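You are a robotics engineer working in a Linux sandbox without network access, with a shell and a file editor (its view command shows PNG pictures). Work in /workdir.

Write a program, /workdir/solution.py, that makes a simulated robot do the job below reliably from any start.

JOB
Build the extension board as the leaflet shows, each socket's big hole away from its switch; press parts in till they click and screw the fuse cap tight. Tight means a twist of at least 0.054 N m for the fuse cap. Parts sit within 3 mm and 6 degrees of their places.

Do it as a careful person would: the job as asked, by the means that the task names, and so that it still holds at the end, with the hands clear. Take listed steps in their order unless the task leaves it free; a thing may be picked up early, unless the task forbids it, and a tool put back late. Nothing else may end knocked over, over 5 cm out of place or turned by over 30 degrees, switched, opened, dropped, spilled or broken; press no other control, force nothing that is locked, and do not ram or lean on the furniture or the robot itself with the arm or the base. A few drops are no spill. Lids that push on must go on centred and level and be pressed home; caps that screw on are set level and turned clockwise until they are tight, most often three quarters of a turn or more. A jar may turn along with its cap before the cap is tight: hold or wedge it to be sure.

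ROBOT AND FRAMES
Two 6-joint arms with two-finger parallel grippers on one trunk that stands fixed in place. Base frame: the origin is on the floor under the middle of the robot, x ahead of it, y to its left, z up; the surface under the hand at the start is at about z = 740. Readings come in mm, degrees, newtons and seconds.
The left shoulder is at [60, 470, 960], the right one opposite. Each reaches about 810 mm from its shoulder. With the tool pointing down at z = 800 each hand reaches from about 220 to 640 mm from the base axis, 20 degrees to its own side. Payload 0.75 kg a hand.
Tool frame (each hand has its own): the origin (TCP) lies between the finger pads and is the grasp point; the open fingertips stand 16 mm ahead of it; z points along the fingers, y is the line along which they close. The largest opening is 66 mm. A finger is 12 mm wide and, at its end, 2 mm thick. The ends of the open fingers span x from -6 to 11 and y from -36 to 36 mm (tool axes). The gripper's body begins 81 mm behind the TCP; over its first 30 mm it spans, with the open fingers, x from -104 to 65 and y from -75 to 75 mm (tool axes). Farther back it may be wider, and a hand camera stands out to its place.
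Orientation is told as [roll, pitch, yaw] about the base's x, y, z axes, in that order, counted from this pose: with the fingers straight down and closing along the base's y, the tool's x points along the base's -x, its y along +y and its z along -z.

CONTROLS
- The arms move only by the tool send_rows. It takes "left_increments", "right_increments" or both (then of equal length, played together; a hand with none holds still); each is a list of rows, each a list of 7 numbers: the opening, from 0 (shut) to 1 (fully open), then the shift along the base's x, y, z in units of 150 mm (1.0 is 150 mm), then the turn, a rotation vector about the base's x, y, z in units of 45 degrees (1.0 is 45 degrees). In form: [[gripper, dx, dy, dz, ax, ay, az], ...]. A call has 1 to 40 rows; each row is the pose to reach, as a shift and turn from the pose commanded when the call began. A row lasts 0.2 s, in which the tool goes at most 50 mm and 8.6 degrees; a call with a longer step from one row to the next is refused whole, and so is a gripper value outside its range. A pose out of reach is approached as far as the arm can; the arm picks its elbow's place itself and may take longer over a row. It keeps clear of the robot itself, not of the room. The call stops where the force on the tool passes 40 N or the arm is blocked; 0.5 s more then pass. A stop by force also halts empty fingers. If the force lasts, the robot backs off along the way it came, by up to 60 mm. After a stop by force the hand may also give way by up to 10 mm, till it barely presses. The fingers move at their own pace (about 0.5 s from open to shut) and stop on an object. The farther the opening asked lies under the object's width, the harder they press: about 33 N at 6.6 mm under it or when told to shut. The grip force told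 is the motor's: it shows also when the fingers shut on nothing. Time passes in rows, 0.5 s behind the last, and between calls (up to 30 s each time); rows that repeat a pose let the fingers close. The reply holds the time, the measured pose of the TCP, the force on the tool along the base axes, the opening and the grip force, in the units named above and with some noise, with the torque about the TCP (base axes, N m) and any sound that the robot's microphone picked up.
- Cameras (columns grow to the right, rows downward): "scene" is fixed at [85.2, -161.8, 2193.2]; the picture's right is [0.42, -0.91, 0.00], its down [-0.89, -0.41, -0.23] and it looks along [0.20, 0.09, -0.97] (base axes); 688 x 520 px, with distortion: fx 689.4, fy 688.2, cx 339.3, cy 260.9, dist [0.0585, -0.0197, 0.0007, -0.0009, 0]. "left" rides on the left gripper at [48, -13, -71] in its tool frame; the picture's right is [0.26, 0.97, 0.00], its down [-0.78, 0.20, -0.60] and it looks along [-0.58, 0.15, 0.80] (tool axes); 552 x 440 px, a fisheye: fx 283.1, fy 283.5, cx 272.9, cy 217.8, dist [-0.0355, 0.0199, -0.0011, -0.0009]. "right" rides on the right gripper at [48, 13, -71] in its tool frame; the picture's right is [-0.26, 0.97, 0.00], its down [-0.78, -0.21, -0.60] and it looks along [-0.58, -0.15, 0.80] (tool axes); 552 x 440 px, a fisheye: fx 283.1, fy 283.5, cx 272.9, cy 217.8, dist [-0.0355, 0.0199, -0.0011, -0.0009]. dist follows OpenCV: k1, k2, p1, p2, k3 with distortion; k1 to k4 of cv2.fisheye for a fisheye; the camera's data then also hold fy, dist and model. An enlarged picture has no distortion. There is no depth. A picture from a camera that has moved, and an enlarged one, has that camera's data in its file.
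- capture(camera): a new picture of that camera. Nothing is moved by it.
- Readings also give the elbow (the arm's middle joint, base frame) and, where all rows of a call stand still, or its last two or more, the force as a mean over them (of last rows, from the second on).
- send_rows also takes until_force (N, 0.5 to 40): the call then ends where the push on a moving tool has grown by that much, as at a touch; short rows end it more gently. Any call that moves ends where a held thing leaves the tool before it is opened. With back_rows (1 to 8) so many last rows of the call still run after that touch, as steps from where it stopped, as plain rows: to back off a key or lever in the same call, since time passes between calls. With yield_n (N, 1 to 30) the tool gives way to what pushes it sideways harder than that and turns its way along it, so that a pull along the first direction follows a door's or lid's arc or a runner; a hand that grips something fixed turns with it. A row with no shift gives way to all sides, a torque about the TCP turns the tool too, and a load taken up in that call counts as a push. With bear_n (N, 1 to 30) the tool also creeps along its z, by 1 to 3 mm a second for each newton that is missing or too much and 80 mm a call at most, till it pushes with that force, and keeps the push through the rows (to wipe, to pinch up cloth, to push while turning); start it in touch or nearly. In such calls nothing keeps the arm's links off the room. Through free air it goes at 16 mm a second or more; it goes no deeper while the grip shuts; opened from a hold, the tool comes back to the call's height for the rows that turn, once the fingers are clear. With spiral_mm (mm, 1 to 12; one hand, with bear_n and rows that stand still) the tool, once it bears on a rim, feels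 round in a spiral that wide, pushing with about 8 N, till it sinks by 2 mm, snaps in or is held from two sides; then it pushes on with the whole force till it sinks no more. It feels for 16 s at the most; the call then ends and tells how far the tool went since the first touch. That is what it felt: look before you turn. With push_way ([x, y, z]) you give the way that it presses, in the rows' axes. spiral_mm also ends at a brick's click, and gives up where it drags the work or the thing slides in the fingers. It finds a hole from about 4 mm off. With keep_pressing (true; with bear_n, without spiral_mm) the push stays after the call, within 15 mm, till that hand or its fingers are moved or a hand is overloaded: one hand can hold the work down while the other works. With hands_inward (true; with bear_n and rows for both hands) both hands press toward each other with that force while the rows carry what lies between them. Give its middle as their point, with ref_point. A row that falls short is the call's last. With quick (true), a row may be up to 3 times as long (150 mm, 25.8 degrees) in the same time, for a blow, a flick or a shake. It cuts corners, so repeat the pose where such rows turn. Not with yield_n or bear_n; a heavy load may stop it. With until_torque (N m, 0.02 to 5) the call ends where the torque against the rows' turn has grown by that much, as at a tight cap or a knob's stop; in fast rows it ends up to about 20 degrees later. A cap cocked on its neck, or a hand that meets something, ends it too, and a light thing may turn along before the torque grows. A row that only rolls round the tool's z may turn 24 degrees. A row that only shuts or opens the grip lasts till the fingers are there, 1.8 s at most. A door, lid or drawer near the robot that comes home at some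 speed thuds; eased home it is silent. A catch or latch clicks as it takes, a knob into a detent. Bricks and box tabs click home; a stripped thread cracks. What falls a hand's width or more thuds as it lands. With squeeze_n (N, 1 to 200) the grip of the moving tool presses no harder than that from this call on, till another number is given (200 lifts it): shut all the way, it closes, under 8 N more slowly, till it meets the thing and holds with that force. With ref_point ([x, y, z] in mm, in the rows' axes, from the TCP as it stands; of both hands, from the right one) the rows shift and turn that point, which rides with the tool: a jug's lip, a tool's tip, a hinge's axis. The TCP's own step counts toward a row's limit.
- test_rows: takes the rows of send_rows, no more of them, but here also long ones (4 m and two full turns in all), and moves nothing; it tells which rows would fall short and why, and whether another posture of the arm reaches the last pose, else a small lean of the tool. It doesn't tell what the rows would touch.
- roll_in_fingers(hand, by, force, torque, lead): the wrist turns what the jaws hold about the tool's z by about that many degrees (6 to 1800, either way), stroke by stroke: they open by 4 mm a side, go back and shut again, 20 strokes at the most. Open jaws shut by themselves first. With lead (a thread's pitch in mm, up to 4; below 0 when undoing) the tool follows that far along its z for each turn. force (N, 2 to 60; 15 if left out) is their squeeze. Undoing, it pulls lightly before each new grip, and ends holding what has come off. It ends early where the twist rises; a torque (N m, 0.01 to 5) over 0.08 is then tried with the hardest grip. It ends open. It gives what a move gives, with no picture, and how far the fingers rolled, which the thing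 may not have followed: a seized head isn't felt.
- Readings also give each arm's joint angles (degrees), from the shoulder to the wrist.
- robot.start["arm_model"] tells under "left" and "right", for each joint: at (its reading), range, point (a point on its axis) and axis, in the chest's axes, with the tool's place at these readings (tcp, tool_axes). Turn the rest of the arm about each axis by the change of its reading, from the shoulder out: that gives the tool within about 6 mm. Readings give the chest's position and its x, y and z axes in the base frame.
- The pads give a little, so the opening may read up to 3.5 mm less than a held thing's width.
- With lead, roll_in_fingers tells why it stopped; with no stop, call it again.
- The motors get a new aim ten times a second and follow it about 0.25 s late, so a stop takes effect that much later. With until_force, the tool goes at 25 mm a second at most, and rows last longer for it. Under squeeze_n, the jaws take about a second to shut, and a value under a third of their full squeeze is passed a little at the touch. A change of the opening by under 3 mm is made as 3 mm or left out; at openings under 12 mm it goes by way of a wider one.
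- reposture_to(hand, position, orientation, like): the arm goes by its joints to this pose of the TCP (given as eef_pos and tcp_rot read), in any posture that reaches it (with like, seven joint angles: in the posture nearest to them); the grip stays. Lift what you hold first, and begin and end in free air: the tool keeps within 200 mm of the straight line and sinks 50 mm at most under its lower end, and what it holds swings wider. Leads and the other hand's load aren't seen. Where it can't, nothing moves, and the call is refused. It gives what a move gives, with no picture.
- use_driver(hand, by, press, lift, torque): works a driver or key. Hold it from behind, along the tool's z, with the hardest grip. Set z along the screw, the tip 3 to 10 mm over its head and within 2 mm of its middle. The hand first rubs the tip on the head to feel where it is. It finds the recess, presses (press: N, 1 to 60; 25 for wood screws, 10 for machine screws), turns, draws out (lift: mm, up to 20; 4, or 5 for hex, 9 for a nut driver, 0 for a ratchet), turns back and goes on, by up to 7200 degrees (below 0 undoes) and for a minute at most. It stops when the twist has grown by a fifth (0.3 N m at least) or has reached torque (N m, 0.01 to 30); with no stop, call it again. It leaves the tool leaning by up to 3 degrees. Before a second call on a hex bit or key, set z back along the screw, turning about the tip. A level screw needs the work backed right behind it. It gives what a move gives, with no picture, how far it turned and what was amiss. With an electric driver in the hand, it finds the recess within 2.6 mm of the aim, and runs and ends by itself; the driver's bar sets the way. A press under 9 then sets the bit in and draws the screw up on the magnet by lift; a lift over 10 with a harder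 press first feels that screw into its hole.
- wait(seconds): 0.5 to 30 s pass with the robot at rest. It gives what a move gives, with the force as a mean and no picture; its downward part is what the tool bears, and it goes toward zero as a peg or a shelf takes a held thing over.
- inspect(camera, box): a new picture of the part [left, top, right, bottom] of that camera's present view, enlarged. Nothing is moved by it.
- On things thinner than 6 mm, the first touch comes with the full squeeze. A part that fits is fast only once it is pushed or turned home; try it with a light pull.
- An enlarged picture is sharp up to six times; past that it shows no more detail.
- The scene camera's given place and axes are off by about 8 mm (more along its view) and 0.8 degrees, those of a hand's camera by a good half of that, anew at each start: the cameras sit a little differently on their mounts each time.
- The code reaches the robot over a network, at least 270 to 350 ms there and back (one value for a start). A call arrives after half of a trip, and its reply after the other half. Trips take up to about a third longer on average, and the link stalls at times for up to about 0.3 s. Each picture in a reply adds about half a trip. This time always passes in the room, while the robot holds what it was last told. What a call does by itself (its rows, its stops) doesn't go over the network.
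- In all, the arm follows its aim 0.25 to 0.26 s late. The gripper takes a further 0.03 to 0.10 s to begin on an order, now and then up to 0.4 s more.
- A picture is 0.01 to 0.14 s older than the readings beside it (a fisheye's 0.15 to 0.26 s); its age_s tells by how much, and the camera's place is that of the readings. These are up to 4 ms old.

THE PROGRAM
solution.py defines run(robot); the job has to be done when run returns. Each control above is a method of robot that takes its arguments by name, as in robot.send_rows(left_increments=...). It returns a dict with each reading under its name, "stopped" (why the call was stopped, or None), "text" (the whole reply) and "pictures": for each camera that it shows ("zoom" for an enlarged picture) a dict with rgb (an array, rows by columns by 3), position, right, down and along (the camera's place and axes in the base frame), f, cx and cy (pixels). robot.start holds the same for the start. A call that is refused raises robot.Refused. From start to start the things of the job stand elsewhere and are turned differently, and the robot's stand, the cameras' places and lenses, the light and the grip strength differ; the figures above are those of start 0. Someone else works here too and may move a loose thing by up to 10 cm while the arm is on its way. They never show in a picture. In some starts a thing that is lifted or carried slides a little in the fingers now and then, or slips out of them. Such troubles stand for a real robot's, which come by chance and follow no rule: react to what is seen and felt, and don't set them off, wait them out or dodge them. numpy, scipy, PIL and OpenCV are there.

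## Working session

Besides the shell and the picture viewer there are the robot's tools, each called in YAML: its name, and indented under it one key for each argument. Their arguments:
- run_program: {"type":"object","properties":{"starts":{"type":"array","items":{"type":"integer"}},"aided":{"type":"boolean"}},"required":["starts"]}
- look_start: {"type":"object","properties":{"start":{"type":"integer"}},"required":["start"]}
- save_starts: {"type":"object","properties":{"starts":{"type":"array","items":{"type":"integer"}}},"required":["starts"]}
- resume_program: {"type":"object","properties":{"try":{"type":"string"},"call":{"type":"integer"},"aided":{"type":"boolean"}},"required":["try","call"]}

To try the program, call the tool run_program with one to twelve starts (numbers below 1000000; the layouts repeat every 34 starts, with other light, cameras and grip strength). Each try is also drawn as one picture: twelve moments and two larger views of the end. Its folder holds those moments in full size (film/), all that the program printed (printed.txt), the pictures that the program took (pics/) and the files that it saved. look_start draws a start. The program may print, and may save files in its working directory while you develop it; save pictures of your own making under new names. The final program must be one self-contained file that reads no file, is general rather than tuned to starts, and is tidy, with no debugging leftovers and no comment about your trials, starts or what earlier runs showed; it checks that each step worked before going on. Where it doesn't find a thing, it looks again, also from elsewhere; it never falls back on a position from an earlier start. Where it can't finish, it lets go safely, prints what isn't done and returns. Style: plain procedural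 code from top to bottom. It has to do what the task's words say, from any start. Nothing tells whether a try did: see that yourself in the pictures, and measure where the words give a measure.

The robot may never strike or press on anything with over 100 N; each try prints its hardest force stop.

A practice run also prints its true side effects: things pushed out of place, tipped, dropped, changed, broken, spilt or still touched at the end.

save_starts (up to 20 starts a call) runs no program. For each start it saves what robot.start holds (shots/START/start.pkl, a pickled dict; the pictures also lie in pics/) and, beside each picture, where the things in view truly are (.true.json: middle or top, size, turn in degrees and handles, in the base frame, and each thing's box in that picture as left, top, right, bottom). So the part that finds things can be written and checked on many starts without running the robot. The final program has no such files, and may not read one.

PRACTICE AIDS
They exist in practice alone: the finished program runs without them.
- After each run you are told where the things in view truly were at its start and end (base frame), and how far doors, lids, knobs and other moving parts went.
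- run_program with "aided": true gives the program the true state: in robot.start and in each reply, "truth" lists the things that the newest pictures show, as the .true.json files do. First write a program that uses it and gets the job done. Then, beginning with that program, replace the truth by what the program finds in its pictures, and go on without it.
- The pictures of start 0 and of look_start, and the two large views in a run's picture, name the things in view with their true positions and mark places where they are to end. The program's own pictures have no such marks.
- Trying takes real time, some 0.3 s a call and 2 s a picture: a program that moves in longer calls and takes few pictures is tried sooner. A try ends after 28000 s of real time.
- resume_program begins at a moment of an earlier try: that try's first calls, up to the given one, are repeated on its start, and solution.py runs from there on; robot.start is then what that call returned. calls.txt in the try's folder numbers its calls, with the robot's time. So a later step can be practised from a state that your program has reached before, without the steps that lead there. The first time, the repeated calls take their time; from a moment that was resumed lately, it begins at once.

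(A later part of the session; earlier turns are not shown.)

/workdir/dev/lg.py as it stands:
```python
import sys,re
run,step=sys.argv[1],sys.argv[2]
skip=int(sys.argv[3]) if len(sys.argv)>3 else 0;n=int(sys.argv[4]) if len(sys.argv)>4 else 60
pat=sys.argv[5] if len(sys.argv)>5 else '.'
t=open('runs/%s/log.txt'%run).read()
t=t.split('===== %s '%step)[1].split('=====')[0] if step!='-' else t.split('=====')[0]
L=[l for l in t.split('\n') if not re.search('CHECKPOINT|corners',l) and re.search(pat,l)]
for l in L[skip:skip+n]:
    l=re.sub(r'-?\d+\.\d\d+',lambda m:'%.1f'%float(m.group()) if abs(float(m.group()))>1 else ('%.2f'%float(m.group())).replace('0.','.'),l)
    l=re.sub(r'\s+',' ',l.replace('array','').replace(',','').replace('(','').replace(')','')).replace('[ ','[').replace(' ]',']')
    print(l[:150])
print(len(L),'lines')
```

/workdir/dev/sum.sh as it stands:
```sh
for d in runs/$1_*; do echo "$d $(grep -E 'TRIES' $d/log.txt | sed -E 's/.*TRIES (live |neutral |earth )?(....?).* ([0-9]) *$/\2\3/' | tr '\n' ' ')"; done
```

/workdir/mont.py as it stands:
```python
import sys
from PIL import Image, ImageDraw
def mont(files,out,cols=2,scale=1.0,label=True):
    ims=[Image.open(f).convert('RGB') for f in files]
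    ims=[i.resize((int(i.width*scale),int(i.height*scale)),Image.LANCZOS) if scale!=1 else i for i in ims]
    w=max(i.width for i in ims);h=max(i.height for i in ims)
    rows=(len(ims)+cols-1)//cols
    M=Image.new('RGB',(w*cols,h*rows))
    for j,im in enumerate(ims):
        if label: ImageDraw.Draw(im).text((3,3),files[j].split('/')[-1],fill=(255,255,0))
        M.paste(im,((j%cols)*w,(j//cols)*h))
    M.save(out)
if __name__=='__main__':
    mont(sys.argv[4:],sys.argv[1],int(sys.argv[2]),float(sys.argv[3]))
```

run_program:
  starts: [43,44,45,46,47,48,49,51,52,53,54,55]

```text
start 43: the program ran to its end; ended at 2096 s after 939 calls; force stops 0; side effects: none; picture: runs/065_start43/film.png
truly, at the start (base frame, mm): board shell middle [414.0, 37.0, 757.0], turned 78.0 degrees; earth rail middle [418.0, 374.0, 748.0], turned 86.0 degrees; neutral rail middle [315.0, 365.0, 748.0], turned -85.0 degrees; live rail middle [247.0, 372.0, 748.0], turned -82.0 degrees; cartridge fuse middle [553.0, -62.0, 760.0], turned -117.0 degrees; surge guard middle [293.0, -239.0, 748.0], turned 19.0 degrees; grid frame middle [585.0, 389.0, 746.0], turned 85.0 degrees; socket module middle [287.0, 196.0, 754.0], turned 6.0 degrees; switch module middle [280.0, -375.0, 751.0], turned 78.0 degrees; socket module middle [281.0, 106.0, 754.0], turned 30.0 degrees; switch module middle [384.0, -471.0, 751.0], turned 7.0 degrees; socket module middle [245.0, 12.0, 754.0], turned -82.0 degrees; switch module middle [340.0, -392.0, 751.0], turned -142.0 degrees; socket module middle [265.0, -106.0, 754.0], turned -86.0 degrees; switch module middle [357.0, -312.0, 751.0], turned -97.0 degrees; charging module middle [336.0, -147.0, 751.0], turned 44.0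 degrees
truly, at the end (base frame, mm): board shell middle [415.0, 38.0, 757.0], turned 75.0 degrees; earth rail middle [394.0, 64.0, 754.0], turned -105.0 degrees; neutral rail middle [420.0, 57.0, 754.0], turned 75.0 degrees; live rail middle [446.0, 50.0, 754.0], turned 75.0 degrees; cartridge fuse middle [414.0, -79.0, 796.0], turned -164.0 degrees; surge guard middle [387.0, -67.0, 754.0], turned 74.0 degrees; grid frame middle [415.0, 38.0, 775.0], turned 75.0 degrees; socket module middle [391.0, 40.0, 778.0], turned 75.0 degrees; switch module middle [456.0, 77.0, 778.0], turned 75.0 degrees; socket module middle [404.0, 90.0, 778.0], turned 76.0 degrees; switch module middle [469.0, 127.0, 778.0], turned 75.0 degrees; socket module middle [417.0, 141.0, 778.0], turned 75.0 degrees; switch module middle [443.0, 26.0, 778.0], turned -105.0 degrees; socket module middle [377.0, -10.0, 778.0], turned 75.0 degrees; switch module middle [429.0, -24.0, 778.0], turned -105.0 degrees; charging module middle [364.0, -58.0, 778.0], turned -104.0 degrees
Setback: the socket has slid in the fingers.
The extension board is built and its fuse cap is tight.

start 44: the program ran to its end; ended at 2302 s after 993 calls; force stops 0; side effects: none; picture: runs/065_start44/film.png
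truly, at the start (base frame, mm): board shell middle [494.0, 226.0, 757.0], turned -88.0 degrees; earth rail middle [419.0, 538.0, 748.0], turned -87.0 degrees; neutral rail middle [336.0, 546.0, 748.0], turned -120.0 degrees; live rail middle [481.0, 666.0, 748.0], turned -91.0 degrees; cartridge fuse middle [603.0, 121.0, 760.0], turned -93.0 degrees; surge guard middle [290.0, -52.0, 748.0], turned 153.0 degrees; grid frame middle [578.0, 546.0, 746.0], turned -84.0 degrees; socket module middle [343.0, 352.0, 754.0], turned 100.0 degrees; switch module middle [332.0, -235.0, 751.0], turned 93.0 degrees; socket module middle [316.0, 261.0, 754.0], turned -94.0 degrees; switch module middle [435.0, -292.0, 751.0], turned 10.0 degrees; socket module middle [364.0, 176.0, 754.0], turned -51.0 degrees; switch module middle [398.0, 272.0, 751.0], turned -89.0 degrees; socket module middle [329.0, 76.0, 754.0], turned -147.0 degrees; switch module middle [379.0, -178.0, 751.0], turned -83.0 degrees; charging module middle [346.0, 14.0, 751.0], turned -88.0 degrees
truly, at the end (base frame, mm): board shell middle [500.0, 225.0, 757.0], turned -93.0 degrees; earth rail middle [526.0, 203.0, 754.0], turned 87.0 degrees; neutral rail middle [499.0, 205.0, 754.0], turned 87.0 degrees; live rail middle [472.0, 206.0, 754.0], turned -92.0 degrees; surge guard middle [505.0, 333.0, 754.0], turned -92.0 degrees; grid frame middle [500.0, 225.0, 775.0], turned -93.0 degrees; socket module middle [521.0, 176.0, 778.0], turned -93.0 degrees; switch module middle [470.0, 231.0, 778.0], turned 87.0 degrees; socket module middle [519.0, 124.0, 778.0], turned -93.0 degrees; switch module middle [465.0, 127.0, 778.0], turned 86.0 degrees; socket module middle [526.0, 280.0, 778.0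], turned -93.0 degrees; switch module middle [467.0, 179.0, 778.0], turned -92.0 degrees; socket module middle [524.0, 228.0, 778.0], turned -92.0 degrees; switch module middle [472.0, 282.0, 778.0], turned -92.0 degrees; charging module middle [529.0, 330.0, 778.0], turned -92.0 degrees; pilot lamp middle [474.0, 312.0, 779.0], turned -1.0 degrees
Looking again: the board's shell isn't to be seen.
Setback: the neutral rail isn't where it was.
The extension board is built and its fuse cap is tight.

start 45: the program ran to its end; ended at 2139 s after 959 calls; force stops 0; side effects: none; picture: runs/065_start45/film.png
truly, at the start (base frame, mm): board shell middle [444.0, 120.0, 757.0], turned -89.0 degrees; earth rail middle [537.0, 340.0, 748.0], turned -162.0 degrees; neutral rail middle [316.0, 474.0, 748.0], turned -91.0 degrees; live rail middle [237.0, 361.0, 748.0], turned -97.0 degrees; cartridge fuse middle [547.0, 78.0, 760.0], turned -90.0 degrees; surge guard middle [314.0, -264.0, 748.0], turned 151.0 degrees; grid frame middle [493.0, 514.0, 746.0], turned -25.0 degrees; socket module middle [326.0, 266.0, 754.0], turned 167.0 degrees; switch module middle [247.0, -280.0, 751.0], turned 158.0 degrees; socket module middle [270.0, 157.0, 754.0], turned 114.0 degrees; switch module middle [385.0, -369.0, 751.0], turned -87.0 degrees; socket module middle [255.0, 45.0, 754.0], turned -116.0 degrees; switch module middle [379.0, -429.0, 751.0], turned 7.0 degrees; socket module middle [336.0, 41.0, 754.0], turned -46.0 degrees; switch module middle [250.0, -213.0, 751.0], turned 41.0 degrees; charging module middle [329.0, -177.0, 751.0], turned 61.0 degrees
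truly, at the end (base frame, mm): board shell middle [447.0, 122.0, 757.0], turned -89.0 degrees; neutral rail middle [448.0, 102.0, 754.0], turned -89.0 degrees; live rail middle [420.0, 101.0, 754.0], turned 91.0 degrees; surge guard middle [444.0, 230.0, 754.0], turned -89.0 degrees; grid frame middle [447.0, 122.0, 775.0], turned -89.0 degrees; socket module middle [471.0, 127.0, 778.0], turned -89.0 degrees; switch module middle [417.0, 126.0, 778.0], turned 91.0 degrees; socket module middle [473.0, 23.0, 778.0], turned -89.0 degrees; switch module middle [416.0, 178.0, 778.0], turned -89.0 degrees; socket module middle [469.0, 179.0, 778.0], turned -89.0 degrees; switch module middle [418.0, 74.0, 778.0], turned -88.0 degrees; socket module middle [472.0, 75.0, 778.0], turned -89.0 degrees; switch module middle [419.0, 22.0, 778.0], turned -88.0 degrees; charging module middle [468.0, 229.0, 778.0], turned 91.0 degrees; pilot lamp middle [415.0, 208.0, 779.0], turned 41.0 degrees; cover plate middle [447.0, 122.0, 785.0], turned -89.0 degrees
Setback: the frame isn't where it was.
The extension board is built and its fuse cap is tight.

start 46: the program ran to its end; ended at 2103 s after 931 calls; force stops 0; side effects: none; picture: runs/065_start46/film.png
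truly, at the start (base frame, mm): board shell middle [396.0, 15.0, 757.0], turned -88.0 degrees; earth rail middle [360.0, 379.0, 748.0], turned -105.0 degrees; neutral rail middle [256.0, 400.0, 748.0], turned 88.0 degrees; live rail middle [306.0, 380.0, 748.0], turned -90.0 degrees; cartridge fuse middle [492.0, 15.0, 760.0], turned -96.0 degrees; surge guard middle [244.0, -447.0, 748.0], turned 87.0 degrees; grid frame middle [507.0, 354.0, 746.0], turned 108.0 degrees; socket module middle [305.0, 218.0, 754.0], turned 159.0 degrees; switch module middle [294.0, -162.0, 751.0], turned 21.0 degrees; socket module middle [221.0, 225.0, 754.0], turned 172.0 degrees; switch module middle [229.0, -228.0, 751.0], turned -138.0 degrees; socket module middle [270.0, -95.0, 754.0], turned -11.0 degrees; switch module middle [224.0, -304.0, 751.0], turned -102.0 degrees; socket module middle [267.0, 108.0, 754.0], turned -155.0 degrees; switch module middle [338.0, -402.0, 751.0], turned 40.0 degrees; charging module middle [254.0, -28.0, 751.0], turned 96.0 degrees
truly, at the end (base frame, mm): board shell middle [401.0, 17.0, 757.0], turned -87.0 degrees; earth rail middle [430.0, -2.0, 754.0], turned 93.0 degrees; neutral rail middle [403.0, -3.0, 754.0], turned -87.0 degrees; live rail middle [376.0, -5.0, 754.0], turned 93.0 degrees; cartridge fuse middle [365.0, 128.0, 796.0], turned 93.0 degrees; grid frame middle [401.0, 17.0, 775.0], turned -87.0 degrees; socket module middle [422.0, 74.0, 778.0], turned -87.0 degrees; switch module middle [371.0, 19.0, 778.0], turned -86.0 degrees; socket module middle [431.0, -81.0, 778.0], turned -87.0 degrees; switch module middle [374.0, -33.0, 778.0], turned -86.0 degrees; socket module middle [428.0, -29.0, 778.0],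 turned -87.0 degrees; switch module middle [377.0, -84.0, 778.0], turned -86.0 degrees; socket module middle [425.0, 23.0, 778.0], turned -87.0 degrees; switch module middle [368.0, 71.0, 778.0], turned -86.0 degrees; charging module middle [419.0, 124.0, 778.0], turned 93.0 degrees; pilot lamp middle [366.0, 101.0, 779.0], turned -57.0 degrees
The extension board is built and its fuse cap is tight.

start 47: the program ran to its end; ended at 2362 s after 1028 calls; force stops 2, the hardest at 46 N; side effects: none; picture: runs/065_start47/film.png
truly, at the start (base frame, mm): board shell middle [445.0, 57.0, 757.0], turned -91.0 degrees; earth rail middle [369.0, 437.0, 748.0], turned 93.0 degrees; neutral rail middle [312.0, 446.0, 748.0], turned 80.0 degrees; live rail middle [243.0, 396.0, 748.0], turned -90.0 degrees; surge guard middle [276.0, -333.0, 748.0], turned 137.0 degrees; grid frame middle [527.0, 412.0, 746.0], turned -94.0 degrees; socket module middle [313.0, 229.0, 754.0], turned -14.0 degrees; switch module middle [412.0, -248.0, 751.0], turned 15.0 degrees; socket module middle [342.0, 125.0, 754.0], turned -76.0 degrees; switch module middle [277.0, -429.0, 751.0], turned -77.0 degrees; socket module middle [271.0, 116.0, 754.0], turned 160.0 degrees; switch module middle [343.0, -248.0, 751.0], turned 179.0 degrees; socket module middle [370.0, -127.0, 754.0], turned 7.0 degrees; switch module middle [411.0, -352.0, 751.0], turned -134.0 degrees; charging module middle [321.0, 25.0, 751.0], turned 20.0 degrees; pilot lamp middle [420.0, 231.0, 747.0], turned -63.0 degrees
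truly, at the end (base frame, mm): board shell middle [449.0, 59.0, 757.0], turned -95.0 degrees; earth rail middle [475.0, 37.0, 754.0], turned -95.0 degrees; neutral rail middle [448.0, 39.0, 754.0], turned 86.0 degrees; live rail middle [421.0, 41.0, 754.0], turned 86.0 degrees; surge guard middle [458.0, 167.0, 754.0], turned -94.0 degrees; grid frame middle [449.0, 59.0, 775.0], turned -94.0 degrees; socket module middle [477.0, 113.0, 778.0], turned -94.0 degrees; switch module middle [420.0, 65.0, 778.0], turned 84.0 degrees; socket module middle [465.0, -43.0, 778.0], turned -94.0 degrees; switch module middle [411.0, -38.0, 778.0], turned -94.0 degrees; socket module middle [473.0, 61.0, 778.0], turned -95.0 degrees; switch module middle [415.0, 13.0, 778.0], turned -93.0 degrees; socket module middle [469.0, 9.0, 778.0], turned -94.0 degrees; switch module middle [424.0, 117.0, 778.0], turned -95.0 degrees; charging module middle [481.0, 163.0, 778.0], turned 85.0 degrees; pilot lamp middle [426.0, 147.0, 779.0], turned 165.0 degrees
Setback: the earth rail lies outside its place.
The extension board is built and its fuse cap is tight.

start 48: the program ran to its end; ended at 650 s after 204 calls; force stops 0; side effects: none; picture: runs/065_start48/film.png
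truly, at the start (base frame, mm): board shell middle [446.0, 128.0, 757.0], turned -89.0 degrees; earth rail middle [359.0, 372.0, 748.0], turned 93.0 degrees; neutral rail middle [314.0, 468.0, 748.0], turned -85.0 degrees; live rail middle [242.0, 437.0, 748.0], turned -98.0 degrees; surge guard middle [246.0, -164.0, 748.0], turned -166.0 degrees; grid frame middle [516.0, 466.0, 746.0], turned -82.0 degrees; socket module middle [299.0, 190.0, 754.0], turned -82.0 degrees; switch module middle [589.0, -25.0, 751.0], turned -96.0 degrees; socket module middle [613.0, 175.0, 754.0], turned 93.0 degrees; switch module middle [304.0, -170.0, 751.0], turned -177.0 degrees; socket module middle [344.0, -258.0, 754.0], turned -167.0 degrees; switch module middle [254.0, -242.0, 751.0], turned 5.0 degrees; socket module middle [253.0, -33.0, 754.0], turned -150.0 degrees; switch module middle [346.0, -96.0, 751.0], turned -15.0 degrees; charging module middle [286.0, 76.0, 751.0], turned -173.0 degrees; pilot lamp middle [414.0, 387.0, 747.0], turned -94.0 degrees
truly, at the end (base frame, mm): board shell middle [446.0, 128.0, 757.0], turned -89.0 degrees; earth rail middle [359.0, 372.0, 748.0], turned 93.0 degrees; neutral rail middle [314.0, 468.0, 748.0], turned -85.0 degrees; live rail middle [412.0, 75.0, 775.0], turned 149.0 degrees; cartridge fuse middle [545.0, 75.0, 760.0], turned -90.0 degrees; surge guard middle [246.0, -164.0, 748.0], turned -166.0 degrees; grid frame middle [516.0, 466.0, 746.0], turned -82.0 degrees; socket module middle [299.0, 190.0, 754.0], turned -82.0 degrees; switch module middle [629.0, -81.0, 751.0], turned -118.0 degrees; socket module middle [613.0, 175.0, 754.0], turned 93.0 degrees; switch module middle [304.0, -170.0, 751.0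], turned -177.0 degrees; socket module middle [344.0, -258.0, 754.0], turned -167.0 degrees; switch module middle [254.0, -242.0, 751.0], turned 5.0 degrees; socket module middle [253.0, -33.0, 754.0], turned -150.0 degrees; switch module middle [346.0, -96.0, 751.0], turned -15.0 degrees; charging module middle [286.0, 76.0, 751.0], turned -173.0 degrees
Setback: the switch isn't where it was.
Setback: the live rail has slipped out of the fingers.
Setback: no hand can get at the live rail.
Setback: no hand can get at the live rail.
Setback: no hand can get at the live rail.
Setback: no hand can get at the live rail.
Setback: no hand can get at the live rail.
Setback: no hand can get at the live rail.
Setback: no hand can get at the live rail.
Not done: live rail, neutral rail, earth rail, surge guard, frame, charger, socket, socket, socket, socket, switch, switch, switch, switch, holder, lamp, cover, fuse, cap.

start 49: the program ran to its end; ended at 2332 s after 990 calls; force stops 1, the hardest at 42 N; side effects: none; picture: runs/065_start49/film.png
truly, at the start (base frame, mm): board shell middle [441.0, 254.0, 757.0], turned -88.0 degrees; earth rail middle [394.0, 592.0, 748.0], turned -98.0 degrees; neutral rail middle [324.0, 542.0, 748.0], turned 85.0 degrees; live rail middle [271.0, 626.0, 748.0], turned 82.0 degrees; cartridge fuse middle [570.0, 215.0, 760.0], turned -79.0 degrees; surge guard middle [398.0, -65.0, 748.0], turned 176.0 degrees; grid frame middle [563.0, 621.0, 746.0], turned 53.0 degrees; socket module middle [336.0, 332.0, 754.0], turned 80.0 degrees; switch module middle [445.0, -157.0, 751.0], turned 55.0 degrees; socket module middle [258.0, 369.0, 754.0], turned -125.0 degrees; switch module middle [337.0, 146.0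, 751.0], turned 122.0 degrees; socket module middle [450.0, 44.0, 754.0], turned 75.0 degrees; switch module middle [334.0, -258.0, 751.0], turned 154.0 degrees; socket module middle [374.0, 68.0, 754.0], turned -103.0 degrees; switch module middle [356.0, -181.0, 751.0], turned -48.0 degrees; charging module middle [467.0, -255.0, 751.0], turned -93.0 degrees
truly, at the end (base frame, mm): board shell middle [443.0, 257.0, 757.0], turned -86.0 degrees; earth rail middle [472.0, 239.0, 754.0], turned 93.0 degrees; neutral rail middle [444.0, 237.0, 754.0], turned -86.0 degrees; live rail middle [417.0, 235.0, 754.0], turned -86.0 degrees; cartridge fuse middle [406.0, 367.0, 796.0], turned 111.0 degrees; surge guard middle [436.0, 364.0, 754.0], turned -85.0 degrees; grid frame middle [443.0, 257.0, 775.0], turned -86.0 degrees; socket module middle [470.0, 210.0, 778.0], turned -86.0 degrees; switch module middle [416.0, 207.0, 778.0], turned -85.0 degrees; socket module middle [474.0, 158.0, 778.0], turned -87.0 degrees; switch module middle [420.0, 155.0, 778.0], turned -86.0 degrees; socket module middle [467.0, 262.0, 778.0], turned -86.0 degrees; switch module middle [413.0, 259.0, 778.0], turned -87.0 degrees; socket module middle [464.0, 314.0, 778.0], turned -86.0 degrees; switch module middle [410.0, 311.0, 778.0], turned 92.0 degrees; charging module middle [460.0, 364.0, 778.0], turned -86.0 degrees
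Setback: the live rail isn't where it was.
Setback: the earth rail lies outside its place.
Setback: the cover has slipped out of the fingers.
Setback: no cap is to be found.
The extension board is built and its fuse cap is tight.

start 51: the program ran to its end; ended at 2366 s after 1062 calls; force stops 0; side effects: none; picture: runs/065_start51/film.png
truly, at the start (base frame, mm): board shell middle [503.0, 178.0, 757.0], turned -90.0 degrees; earth rail middle [441.0, 541.0, 748.0], turned -97.0 degrees; neutral rail middle [372.0, 463.0, 748.0], turned -98.0 degrees; live rail middle [286.0, 486.0, 748.0], turned -96.0 degrees; cartridge fuse middle [614.0, 150.0, 760.0], turned -89.0 degrees; surge guard middle [657.0, 66.0, 748.0], turned 29.0 degrees; grid frame middle [632.0, 537.0, 746.0], turned -18.0 degrees; socket module middle [565.0, 389.0, 754.0], turned 172.0 degrees; switch module middle [514.0, -314.0, 751.0], turned -28.0 degrees; socket module middle [448.0, 372.0, 754.0], turned 73.0 degrees; switch module middle [404.0, 68.0, 751.0], turned -160.0 degrees; socket module middle [325.0, 137.0, 754.0], turned -44.0 degrees; switch module middle [457.0, -186.0, 751.0], turned -12.0 degrees; socket module middle [372.0, -187.0, 754.0], turned 153.0 degrees; switch module middle [310.0, -126.0, 751.0], turned 16.0 degrees; charging module middle [367.0, -75.0, 751.0], turned -143.0 degrees
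truly, at the end (base frame, mm): board shell middle [510.0, 182.0, 757.0], turned -86.0 degrees; earth rail middle [538.0, 164.0, 754.0], turned 94.0 degrees; neutral rail middle [511.0, 163.0, 754.0], turned -86.0 degrees; live rail middle [484.0, 161.0, 754.0], turned -86.0 degrees; cartridge fuse middle [472.0, 293.0, 796.0], turned 111.0 degrees; surge guard middle [503.0, 290.0, 754.0], turned 94.0 degrees; grid frame middle [510.0, 182.0, 775.0], turned -86.0 degrees; socket module middle [537.0, 136.0, 778.0], turned -86.0 degrees; switch module middle [476.0, 236.0, 778.0], turned -87.0 degrees; socket module middle [534.0, 188.0, 778.0], turned -86.0 degrees; switch module middle [483.0, 133.0, 778.0], turned 93.0 degrees; socket module middle [530.0, 240.0, 778.0], turned -86.0 degrees; switch module middle [480.0, 184.0, 778.0], turned -86.0 degrees; socket module middle [541.0, 84.0, 778.0], turned -86.0 degrees; switch module middle [487.0, 81.0, 778.0], turned 94.0 degrees; charging module middle [527.0, 290.0, 778.0], turned 93.0 degrees
Setback: the socket has slid in the fingers.
Setback: the cap isn't at its place.
Setback: the cap isn't where it was.
Setback: the fingers haven't shut on the cap.
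Setback: the cap has slipped out of the fingers.
Setback: the fingers haven't shut on the cap.
Setback: the fingers haven't shut on the cap.
Setback: the fingers haven't shut on the cap.
Setback: the fingers haven't shut on the cap.
Not done: cap.

start 52: the program ran to its end; ended at 2192 s after 957 calls; force stops 0; side effects: none; picture: runs/065_start52/film.png
truly, at the start (base frame, mm): board shell middle [435.0, 130.0, 757.0], turned -90.0 degrees; earth rail middle [409.0, 421.0, 748.0], turned 70.0 degrees; neutral rail middle [315.0, 432.0, 748.0], turned -89.0 degrees; live rail middle [268.0, 491.0, 748.0], turned -86.0 degrees; surge guard middle [253.0, -198.0, 748.0], turned 23.0 degrees; grid frame middle [572.0, 458.0, 746.0], turned -109.0 degrees; socket module middle [267.0, 237.0, 754.0], turned 85.0 degrees; switch module middle [404.0, -153.0, 751.0], turned 158.0 degrees; socket module middle [301.0, 143.0, 754.0], turned -2.0 degrees; switch module middle [634.0, 41.0, 751.0], turned -117.0 degrees; socket module middle [258.0, -26.0, 754.0], turned -6.0 degrees; switch module middle [526.0, -28.0, 751.0], turned 96.0 degrees; socket module middle [342.0, 247.0, 754.0], turned -91.0 degrees; switch module middle [338.0, -130.0, 751.0], turned 135.0 degrees; charging module middle [344.0, 46.0, 751.0], turned 180.0 degrees; pilot lamp middle [315.0, -39.0, 747.0], turned 90.0 degrees
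truly, at the end (base frame, mm): board shell middle [466.0, 141.0, 757.0], turned -86.0 degrees; earth rail middle [494.0, 123.0, 754.0], turned -86.0 degrees; neutral rail middle [466.0, 121.0, 754.0], turned 94.0 degrees; live rail middle [440.0, 120.0, 754.0], turned -86.0 degrees; surge guard middle [459.0, 249.0, 754.0], turned 93.0 degrees; grid frame middle [466.0, 141.0, 775.0], turned -86.0 degrees; socket module middle [489.0, 147.0, 778.0], turned -87.0 degrees; switch module middle [432.0, 195.0, 778.0], turned 92.0 degrees; socket module middle [493.0, 95.0, 778.0], turned -86.0 degrees; switch module middle [442.0, 40.0, 778.0], turned -86.0 degrees; socket module middle [486.0, 199.0, 778.0], turned -86.0 degrees; switch module middle [439.0, 92.0, 778.0], turned -86.0 degrees; socket module middle [496.0, 43.0, 778.0], turned -87.0 degrees; switch module middle [436.0, 143.0, 778.0], turned 93.0 degrees; charging module middle [483.0, 249.0, 778.0], turned -86.0 degrees; pilot lamp middle [431.0, 225.0, 779.0], turned -163.0 degrees
Setback: the left camera's views of the shell don't agree.
The extension board is built and its fuse cap is tight.

start 53: the program ran to its end; ended at 2136 s after 993 calls; force stops 1, the hardest at 43 N; side effects: none; picture: runs/065_start53/film.png
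truly, at the start (base frame, mm): board shell middle [438.0, 19.0, 757.0], turned -91.0 degrees; earth rail middle [411.0, 366.0, 748.0], turned -92.0 degrees; neutral rail middle [319.0, 328.0, 748.0], turned -104.0 degrees; live rail middle [260.0, 265.0, 748.0], turned -87.0 degrees; surge guard middle [361.0, -393.0, 748.0], turned 41.0 degrees; grid frame middle [566.0, 339.0, 746.0], turned 84.0 degrees; socket module middle [331.0, 147.0, 754.0], turned -94.0 degrees; switch module middle [243.0, -32.0, 751.0], turned 169.0 degrees; socket module middle [339.0, 58.0, 754.0], turned 5.0 degrees; switch module middle [607.0, 17.0, 751.0], turned -149.0 degrees; socket module middle [321.0, -33.0, 754.0], turned 123.0 degrees; switch module middle [360.0, -485.0, 751.0], turned 116.0 degrees; socket module middle [377.0, -165.0, 754.0], turned -178.0 degrees; switch module middle [256.0, -263.0, 751.0], turned -28.0 degrees; charging module middle [304.0, -192.0, 751.0], turned -65.0 degrees; pilot lamp middle [554.0, 136.0, 747.0], turned -108.0 degrees
truly, at the end (base frame, mm): board shell middle [432.0, 5.0, 757.0], turned -93.0 degrees; earth rail middle [458.0, -17.0, 754.0], turned 87.0 degrees; neutral rail middle [431.0, -15.0, 754.0], turned 87.0 degrees; live rail middle [404.0, -13.0, 754.0], turned 87.0 degrees; surge guard middle [438.0, 113.0, 754.0], turned 87.0 degrees; grid frame middle [432.0, 5.0, 775.0], turned -93.0 degrees; socket module middle [456.0, 7.0, 778.0], turned -93.0 degrees; switch module middle [402.0, 11.0, 778.0], turned 86.0 degrees; socket module middle [450.0, -96.0, 778.0], turned -94.0 degrees; switch module middle [396.0, -93.0, 778.0], turned 87.0 degrees; socket module middle [459.0, 59.0, 778.0], turned -93.0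 degrees; switch module middle [405.0, 62.0, 778.0], turned -92.0 degrees; socket module middle [453.0, -44.0, 778.0], turned -93.0 degrees; switch module middle [399.0, -41.0, 778.0], turned 85.0 degrees; charging module middle [462.0, 109.0, 778.0], turned 86.0 degrees; pilot lamp middle [407.0, 92.0, 779.0], turned -2.0 degrees
The extension board is built and its fuse cap is tight.

start 54: the program ran to its end; ended at 2884 s after 1287 calls; force stops 3, the hardest at 45 N; side effects: none; picture: runs/065_start54/film.png
truly, at the start (base frame, mm): board shell middle [444.0, 45.0, 757.0], turned -95.0 degrees; earth rail middle [425.0, 328.0, 748.0], turned -69.0 degrees; neutral rail middle [325.0, 348.0, 748.0], turned -100.0 degrees; live rail middle [256.0, 412.0, 748.0], turned 93.0 degrees; cartridge fuse middle [589.0, -62.0, 760.0], turned -83.0 degrees; surge guard middle [284.0, -407.0, 748.0], turned -48.0 degrees; grid frame middle [650.0, 294.0, 746.0], turned 9.0 degrees; socket module middle [276.0, 169.0, 754.0], turned 135.0 degrees; switch module middle [269.0, -188.0, 751.0], turned 7.0 degrees; socket module middle [307.0, -2.0, 754.0], turned 70.0 degrees; switch module middle [592.0, -239.0, 751.0], turned -56.0 degrees; socket module middle [380.0, -157.0, 754.0], turned 155.0 degrees; switch module middle [600.0, -131.0, 751.0], turned 87.0 degrees; socket module middle [308.0, -251.0, 754.0], turned -69.0 degrees; switch module middle [354.0, -315.0, 751.0], turned -92.0 degrees; charging module middle [269.0, -85.0, 751.0], turned -90.0 degrees
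truly, at the end (base frame, mm): board shell middle [451.0, 32.0, 757.0], turned -97.0 degrees; earth rail middle [476.0, 10.0, 754.0], turned 83.0 degrees; neutral rail middle [449.0, 13.0, 754.0], turned 83.0 degrees; live rail middle [422.0, 16.0, 754.0], turned -97.0 degrees; surge guard middle [464.0, 140.0, 754.0], turned 84.0 degrees; grid frame middle [451.0, 32.0, 775.0], turned -97.0 degrees; socket module middle [481.0, 85.0, 778.0], turned -97.0 degrees; switch module middle [410.0, -64.0, 778.0], turned 83.0 degrees; socket module middle [475.0, 34.0, 778.0], turned -97.0 degrees; switch module middle [422.0, 40.0, 778.0], turned 83.0 degrees; socket module middle [470.0, -18.0, 778.0], turned -96.0 degrees; switch module middle [416.0, -12.0, 778.0], turned -97.0 degrees; socket module middle [464.0, -70.0, 778.0], turned -97.0 degrees; switch module middle [428.0, 91.0, 778.0], turned -95.0 degrees; charging module middle [487.0, 135.0, 778.0], turned 83.0 degrees; pilot lamp middle [431.0, 121.0, 779.0], turned -6.0 degrees
Setback: the fingers don't get down round the frame.
Setback: the frame has slid in the fingers.
Setback: the arm can't tilt the switch into its place.
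Setback: the cover doesn't go in.
The extension board is built and its fuse cap is tight.

start 55: the program ran to its end; ended at 2485 s after 1255 calls; force stops 0; side effects: none; picture: runs/065_start55/film.png
truly, at the start (base frame, mm): board shell middle [444.0, 163.0, 757.0], turned -88.0 degrees; earth rail middle [375.0, 490.0, 748.0], turned -90.0 degrees; neutral rail middle [330.0, 457.0, 748.0], turned 92.0 degrees; live rail middle [257.0, 516.0, 748.0], turned 83.0 degrees; cartridge fuse middle [563.0, 191.0, 760.0], turned -108.0 degrees; surge guard middle [299.0, -54.0, 748.0], turned 110.0 degrees; grid frame middle [521.0, 486.0, 746.0], turned 58.0 degrees; socket module middle [261.0, 323.0, 754.0], turned -65.0 degrees; switch module middle [558.0, 58.0, 751.0], turned 137.0 degrees; socket module middle [299.0, 242.0, 754.0], turned -120.0 degrees; switch module middle [380.0, -64.0, 751.0], turned -149.0 degrees; socket module middle [263.0, 157.0, 754.0], turned -61.0 degrees; switch module middle [441.0, -25.0, 751.0], turned 128.0 degrees; socket module middle [252.0, 23.0, 754.0], turned -65.0 degrees; switch module middle [240.0, -67.0, 751.0], turned -130.0 degrees; charging module middle [297.0, -121.0, 751.0], turned -10.0 degrees
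truly, at the end (base frame, mm): board shell middle [452.0, 160.0, 757.0], turned -89.0 degrees; earth rail middle [479.0, 140.0, 754.0], turned 91.0 degrees; neutral rail middle [452.0, 139.0, 754.0], turned 91.0 degrees; live rail middle [425.0, 139.0, 754.0], turned 91.0 degrees; surge guard middle [450.0, 268.0, 754.0], turned -88.0 degrees; grid frame middle [452.0, 160.0, 775.0], turned -89.0 degrees; socket module middle [477.0, 60.0, 778.0], turned -89.0 degrees; switch module middle [423.0, 59.0, 778.0], turned 90.0 degrees; socket module middle [476.0, 112.0, 778.0], turned -90.0 degrees; switch module middle [422.0, 111.0, 778.0], turned 90.0 degrees; socket module middle [476.0, 164.0, 778.0], turned -89.0 degrees; switch module middle [422.0, 163.0, 778.0], turned -89.0 degrees; socket module middle [475.0, 216.0, 778.0], turned -89.0 degrees; switch module middle [421.0, 215.0, 778.0], turned 91.0 degrees; charging module middle [474.0, 266.0, 778.0], turned 90.0 degrees; pilot lamp middle [420.0, 245.0, 779.0], turned -40.0 degrees
Setback: the surge guard has slid in the fingers.
Setback: the cover doesn't go in.
Setback: the cover doesn't go in.
The extension board is built and its fuse cap is tight.
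```

```bash
cd /workdir; bash dev/sum.sh 065; python3 dev/lg.py 065_start48 0 0 34; echo; python3 dev/lg.py 065_start51 18 0 75
```

```text
runs/065_start43 rail1 rail2 rail1 surg1 fram2 char1 sock1 sock1 sock1 sock1 swit1 swit1 swit1 swit1 hold1 lamp2 cove1 fuse1 cap1 
runs/065_start44 rail1 rail1 rail1 surg1 fram2 char1 sock1 sock1 sock1 sock1 swit1 swit2 swit1 swit1 hold2 lamp2 cove1 fuse1 cap1 
runs/065_start45 rail1 rail1 rail1 surg1 fram1 char1 sock1 sock1 sock1 sock1 swit1 swit1 swit1 swit1 hold2 lamp1 cove1 fuse2 cap1 
runs/065_start46 rail1 rail1 rail1 surg1 fram1 char1 sock1 sock1 sock1 sock2 swit1 swit1 swit1 swit1 hold1 lamp1 cove2 fuse1 cap1 
runs/065_start47 rail1 rail1 rail1 surg1 fram1 char1 sock1 sock1 sock1 sock1 swit1 swit1 swit1 swit1 hold1 lamp1 cove3 fuse1 cap1 
runs/065_start48 
runs/065_start49 rail1 rail1 rail1 surg1 fram2 char1 sock1 sock1 sock1 sock1 swit1 swit1 swit1 swit1 hold1 lamp1 cove1 fuse1 cap1 
runs/065_start51 rail1 rail1 rail1 surg1 fram1 char1 sock1 sock1 sock1 sock1 swit1 swit1 swit1 swit1 hold2 lamp1 cove1 fuse1 cap1 
runs/065_start52 rail1 rail1 rail1 surg1 fram1 char1 sock1 sock1 sock1 sock1 swit1 swit1 swit1 swit1 hold1 lamp1 cove1 fuse1 cap2 
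runs/065_start53 rail1 rail2 rail1 surg1 fram2 char2 sock1 sock1 sock1 sock1 swit1 swit1 swit1 swit1 hold1 lamp2 cove2 fuse2 cap1 
runs/065_start54 rail1 rail1 rail1 surg1 fram1 char1 sock1 sock1 sock1 sock1 swit1 swit4 swit1 swit3 hold1 lamp1 cove1 fuse3 cap1 
runs/065_start55 rail1 rail1 rail2 surg1 fram1 char1 sock1 sock1 sock1 sock1 swit1 swit1 swit1 swit1 hold1 lamp1 cove2 fuse1 cap1 
live rail 
[89] plan live rail left False 4.6 7.7 28 [231.4 430.7 740.] [315.5 46.9 740.] tilts [27 27] 
[93] look live rail .68 [1.3 -4.8 .55 -.07 0.7 .18] #28
[95] at grasp [3.0 .09 -.35 -.14 -.37 -.04] [-2.7 -1.4 3.2] 
[96] shut 6.8 7.7 [4.5 .19 -.99 -.11 -.67 -.02] [-0.6 1.1 8.4] 
[98] in hand live rail [.37 .54 .48] [.42 -.63 -1.2 -.69 .61 -.01] #29
[101] in hand live rail [.17 .57 .54] [.48 -.61 -1.3 -.81 .84 -.38] #30
[103] put down [-.48 -1.9 .21 -.33 -.09 -.53] [-3.9 3.4 4.6] 
[106] plan live rail left True 1.0 7.7 18 [315.5 46.9 740.] [416.9 95.7 746.] tilts [0 0] 
[109] look live rail .74 [-1.6 -.59 .37 -.09 .01 -.75] #31
[111] at grasp [-.09 .44 .75 .12 -.09 .05] [0.4 -0.8 1.8] 
[112] shut 6.8 7.7 [.52 .72 .08 .21 -0.2 -.04] [-1.1 2.9 6.2] 
[114] in hand live rail [.55 .75 .71] [.07 -.45 -1.2 -.27 -.46 .17] #32
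[114] aside [0 80 10] 2.6 
[115] ROBOT send_rows stopped in row 10 left hand: the held thing left the tool; the commanded pose is now the measured one
Setback: the live rail has slipped out of the fingers.
[129] found {'live rail': 1} ['live rail' [397. 80.] .68] #33
[133] look live rail 0.6 [-1.1 -5.1 1.2 1.1 -.38 1.9] #34
[135] round live rail [.89 .87 .86 .85 .85 .85 .83 .83] #35
[137] look live rail .81 [-53.7 36.2 6.8 -6.7 9.4 3.2] #36
Setback: no hand can get at the live rail.
[148] look live rail .81 [37.3 -22.8 -10.1 1.9 1.2 -.43] #37
Setback: no hand can get at the live rail.
[159] look live rail .78 [2.7 -1.5 1.0 1.5 -.49 -.34] #38
Setback: no hand can get at the live rail.
[170] look live rail .79 [-0.9 0.3 -.83 -1.1 -.22 .15] #39
Setback: no hand can get at the live rail.
[181] look live rail 0.8 [.42 -.33 .26 .29 0.5 .01] #40
Setback: no hand can get at the live rail.
[192] look live rail .81 [-.61 0.7 -.57 -.39 .12 .08] #41
Setback: no hand can get at the live rail.
[203] look live rail .81 [.13 -.03 -.51 -1.3 .02 .27] #42
Setback: no hand can get at the live rail.
Not done: live rail neutral rail earth rail surge guard frame charger socket socket socket socket switch switch switch switch holder lamp cover fuse c
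34 lines

cap 
[866] plan cap left True 0.0 22.3 32 [329.9 12.4 740.] [473.4 287.4 797.8] tilts [0 0] 
[868] look cap .84 [-3.3 -.74 -.27 -.02 .05 -.89] #222
[870] at grasp [-.47 2.2 -.75 .34 -.03 0.] [-1.9 3.4 1.2] 
[871] shut 20.4 22.3 [-.14 2.0 -.87 .24 -.14 .01] [-0.1 -0.2 6.4] 
[873] in hand cap [0.4 .82 .67] [-0.4 -0.3 -.54 .68 .26 -.18] #223
[875] in hand cap [.77 .71 .67] [-0.4 -0.3 -.54 .68 .26 -.18] #224
[875] board .81 [-.07 -0.1 .26 .12 .11 -.03] #225
[877] in hand cap [0.6 .52 .63] [-.74 .06 1.0 1.1 5.3 -.25] #226
[877] board .82 [.17 .26 .23 -.13 .08 -.34] #227
[880] above [1. 0.] [-.76 -.74 -16.6 .23 10. -.09] 
[882] dipped [-.18 -0.4 1.6 0.4 9.9 -0.] [0.8 -0.4 2.3] 
[883] stage [3.2 -1.2 2.5 .28 10.2 .09] [0.5 -0.6 2.1] 
[884] stage [3.2 -1.9 3.2 .14 5.1 .01] [6. -3.6 -2.7] 
[885] stage [3.1 -2. 2.6 .55 .53 .02] [6.1 -2.7 -0.1] 
[886] stage [.83 -.72 2.5 .46 .03 .23] [-3.7 1.8 -1.4] 
[889] in hand cap [.74 .65 .59] [-.74 .06 1.0 1.1 5.3 -.25] #228
[889] board .83 [.06 -.57 -.43 .02 -.02 .24] #229
[889] in? 6.1 [-.97 .91 6.0 .54 .01 -0.1] 
[889] TRIES cap 1 
[891] stroke 88.0 153.1 [1.3 -.37 .71] [0.1 .15 -.03] [1.5 -1.7 1.2] 20.7 
[899] board .88 [0.2 .65 -.31 -.07 .02 0.1] #230
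[899] seat cap [.25 .28] [[-.15 .03 -.19 -0.6 .79 .11] [1.2 2.1 7.7 8.8 13.5 -3.0]] #231
Setback: the cap isn't at its place.
[912] look cap .27 [-1.4 .44 -.29 -5.9 -4.2 8.1] #232
[912] found {'cap': 1} ['cap' [235. 565.] .74] #233
[914] look cap .26 [-2.4 -5.7 -0.1 -0.1 .09 .66] #234
[914] found {'cap': 1} ['cap' [246. 516.] .71] #235
[916] look cap .28 [-1.6 1.9 -.06 -.01 -.19 .33] #236
[916] found {'cap': 1} ['cap' [222. 101.] .75] #237
[918] look cap .32 [-16.7 -2.6 0. .03 .03 -11.4] #238
[918] found {'cap': 1} ['cap' [195. 532.] .66] #239
[920] look cap .18 [22.2 3.4 .59 .01 -.01 .29] #240
[922] found {'cap': 1} ['cap' [434. 270.] .64] #241
[924] look cap .38 [1.2 5.8 .26 -.05 .05 1.9] #242
[924] found {'cap': 1} ['cap' [441. 155.] .61] #243
[926] look cap .46 [16.8 -4.6 .23 .02 .01 -1.1] #244
[926] found {'cap': 1} ['cap' [455. 132.] 0.8] #245
[928] look cap .33 [-1.4 -1.4 0.1 -.02 -.15 1.3] #246
[928] found {'cap': 1} ['cap' [438. 200.] .62] #247
[930] look cap .29 [1.2 1.5 0.1 -.03 .29 1.1] #248
[932] round cap [.74 0.7 .68 .67 .63 .63 .61 0.6] #249
[934] look cap .78 [1.4 .45 -1.4 -3.0 4.8 .39] #250
[934] plan cap left False 10.4 22.3 32 [527.9 283.6 805.5] [413.4 109.0 740.] tilts [50 40] 
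[936] look cap .29 [9.6 16.3 1.2 8.2 -2.0 -2.5] #251
Setback: the cap isn't where it was.
[947] look cap .76 [-.15 -0.2 -2.7 -11.6 -.37 -.01] #252
[947] plan cap left False 10.7 22.3 32 [527.8 283.4 802.8] [329.2 138.7 740.] tilts [50 40] 
[949] look cap .69 [-.64 0.4 -.13 5.3 -5.7 .42] #253
[952] at grasp [-.35 .12 .54 .19 -.21 .08] [-2.6 1.6 3.3] 
[953] shut 0.0 22.3 [2.2 1.9 1.4 -.22 -.52 0.4] [-2.1 0.8 1.4] 
Setback: the fingers haven't shut on the cap.
[966] look cap 0.8 [.81 -4.6 -1.7 2.9 .15 .02] #254
[966] plan cap left False 10.8 22.3 32 [528.6 278.8 801.1] [436.9 61.6 751.2] tilts [0 0] 
[968] look cap .63 [5.4 .62 -4.2 .06 12.2 -2.0] #255
[970] at grasp [-1.7 .28 -.61 .38 .26 -.09] [-1. 1.1 2.5] 
[971] shut 20.7 22.3 [-1.8 -.57 -0.9 -.32 .19 -.14] [1.7 0.3 5.8] 
[972] ROBOT send_rows stopped in row 6 left hand: the held thing left the tool; the commanded pose is now the measured one
Setback: the cap has slipped out of the fingers.
[983] found {'cap': 1} ['cap' [222. 535.] .73] #256
[985] look cap .25 [-1.8 -.47 -.05 -0. -.11 .28] #257
[985] found {'cap': 1} ['cap' [234. 565.] .69] #258
[987] look cap .28 [-2.3 -5.7 .52 -0. -.01 -.06] #259
[987] found {'cap': 1} ['cap' [211. 515.] .67] #260
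[989] look cap .28 [17.8 .91 -.07 -.05 -.03 -1.3] #261
[989] found {'cap': 1} ['cap' [225. 88.] .65] #262
[991] look cap .28 [-12.8 -3.4 .34 -.01 -.02 -4.2] #263
[995] round cap [0.8 0.8 0.7 0.7 0.6 .57 .55 .55] #264
[997] look cap 0.8 [-.57 1.1 -.57 .41 1.5 .09] #265
[997] plan cap left False 10.8 22.3 32 [503.0 276.4 801.6] [353.9 128.7 751.2] tilts [1 0] 
[999] look cap .71 [-1.8 -.94 -2.3 14.1 -7.8 .95] #266
[1002] at grasp [1.8 .18 1.8 -.12 -.18 .16] [1. -1.1 1.7] 
[1003] shut 0.0 22.3 [1.3 -.01 .31 -0.3 -.21 .23] [0.9 -0.6 2.] 
Setback: the fingers haven't shut on the cap.
[1016] look cap .79 [2.6 -1.1 -1.0 5.7 1.1 -.36] #267
93 lines
```

```bash
cd /workdir && R=runs/065_start51; python3 mont.py v/m.png 4 0.45 $R/o226.jpg $R/o228.jpg $R/o231.jpg $R/o250.jpg $R/o253.jpg $R/o255.jpg $R/o265.jpg runs/065_start48/o039.jpg
```

```text
(no output)
```

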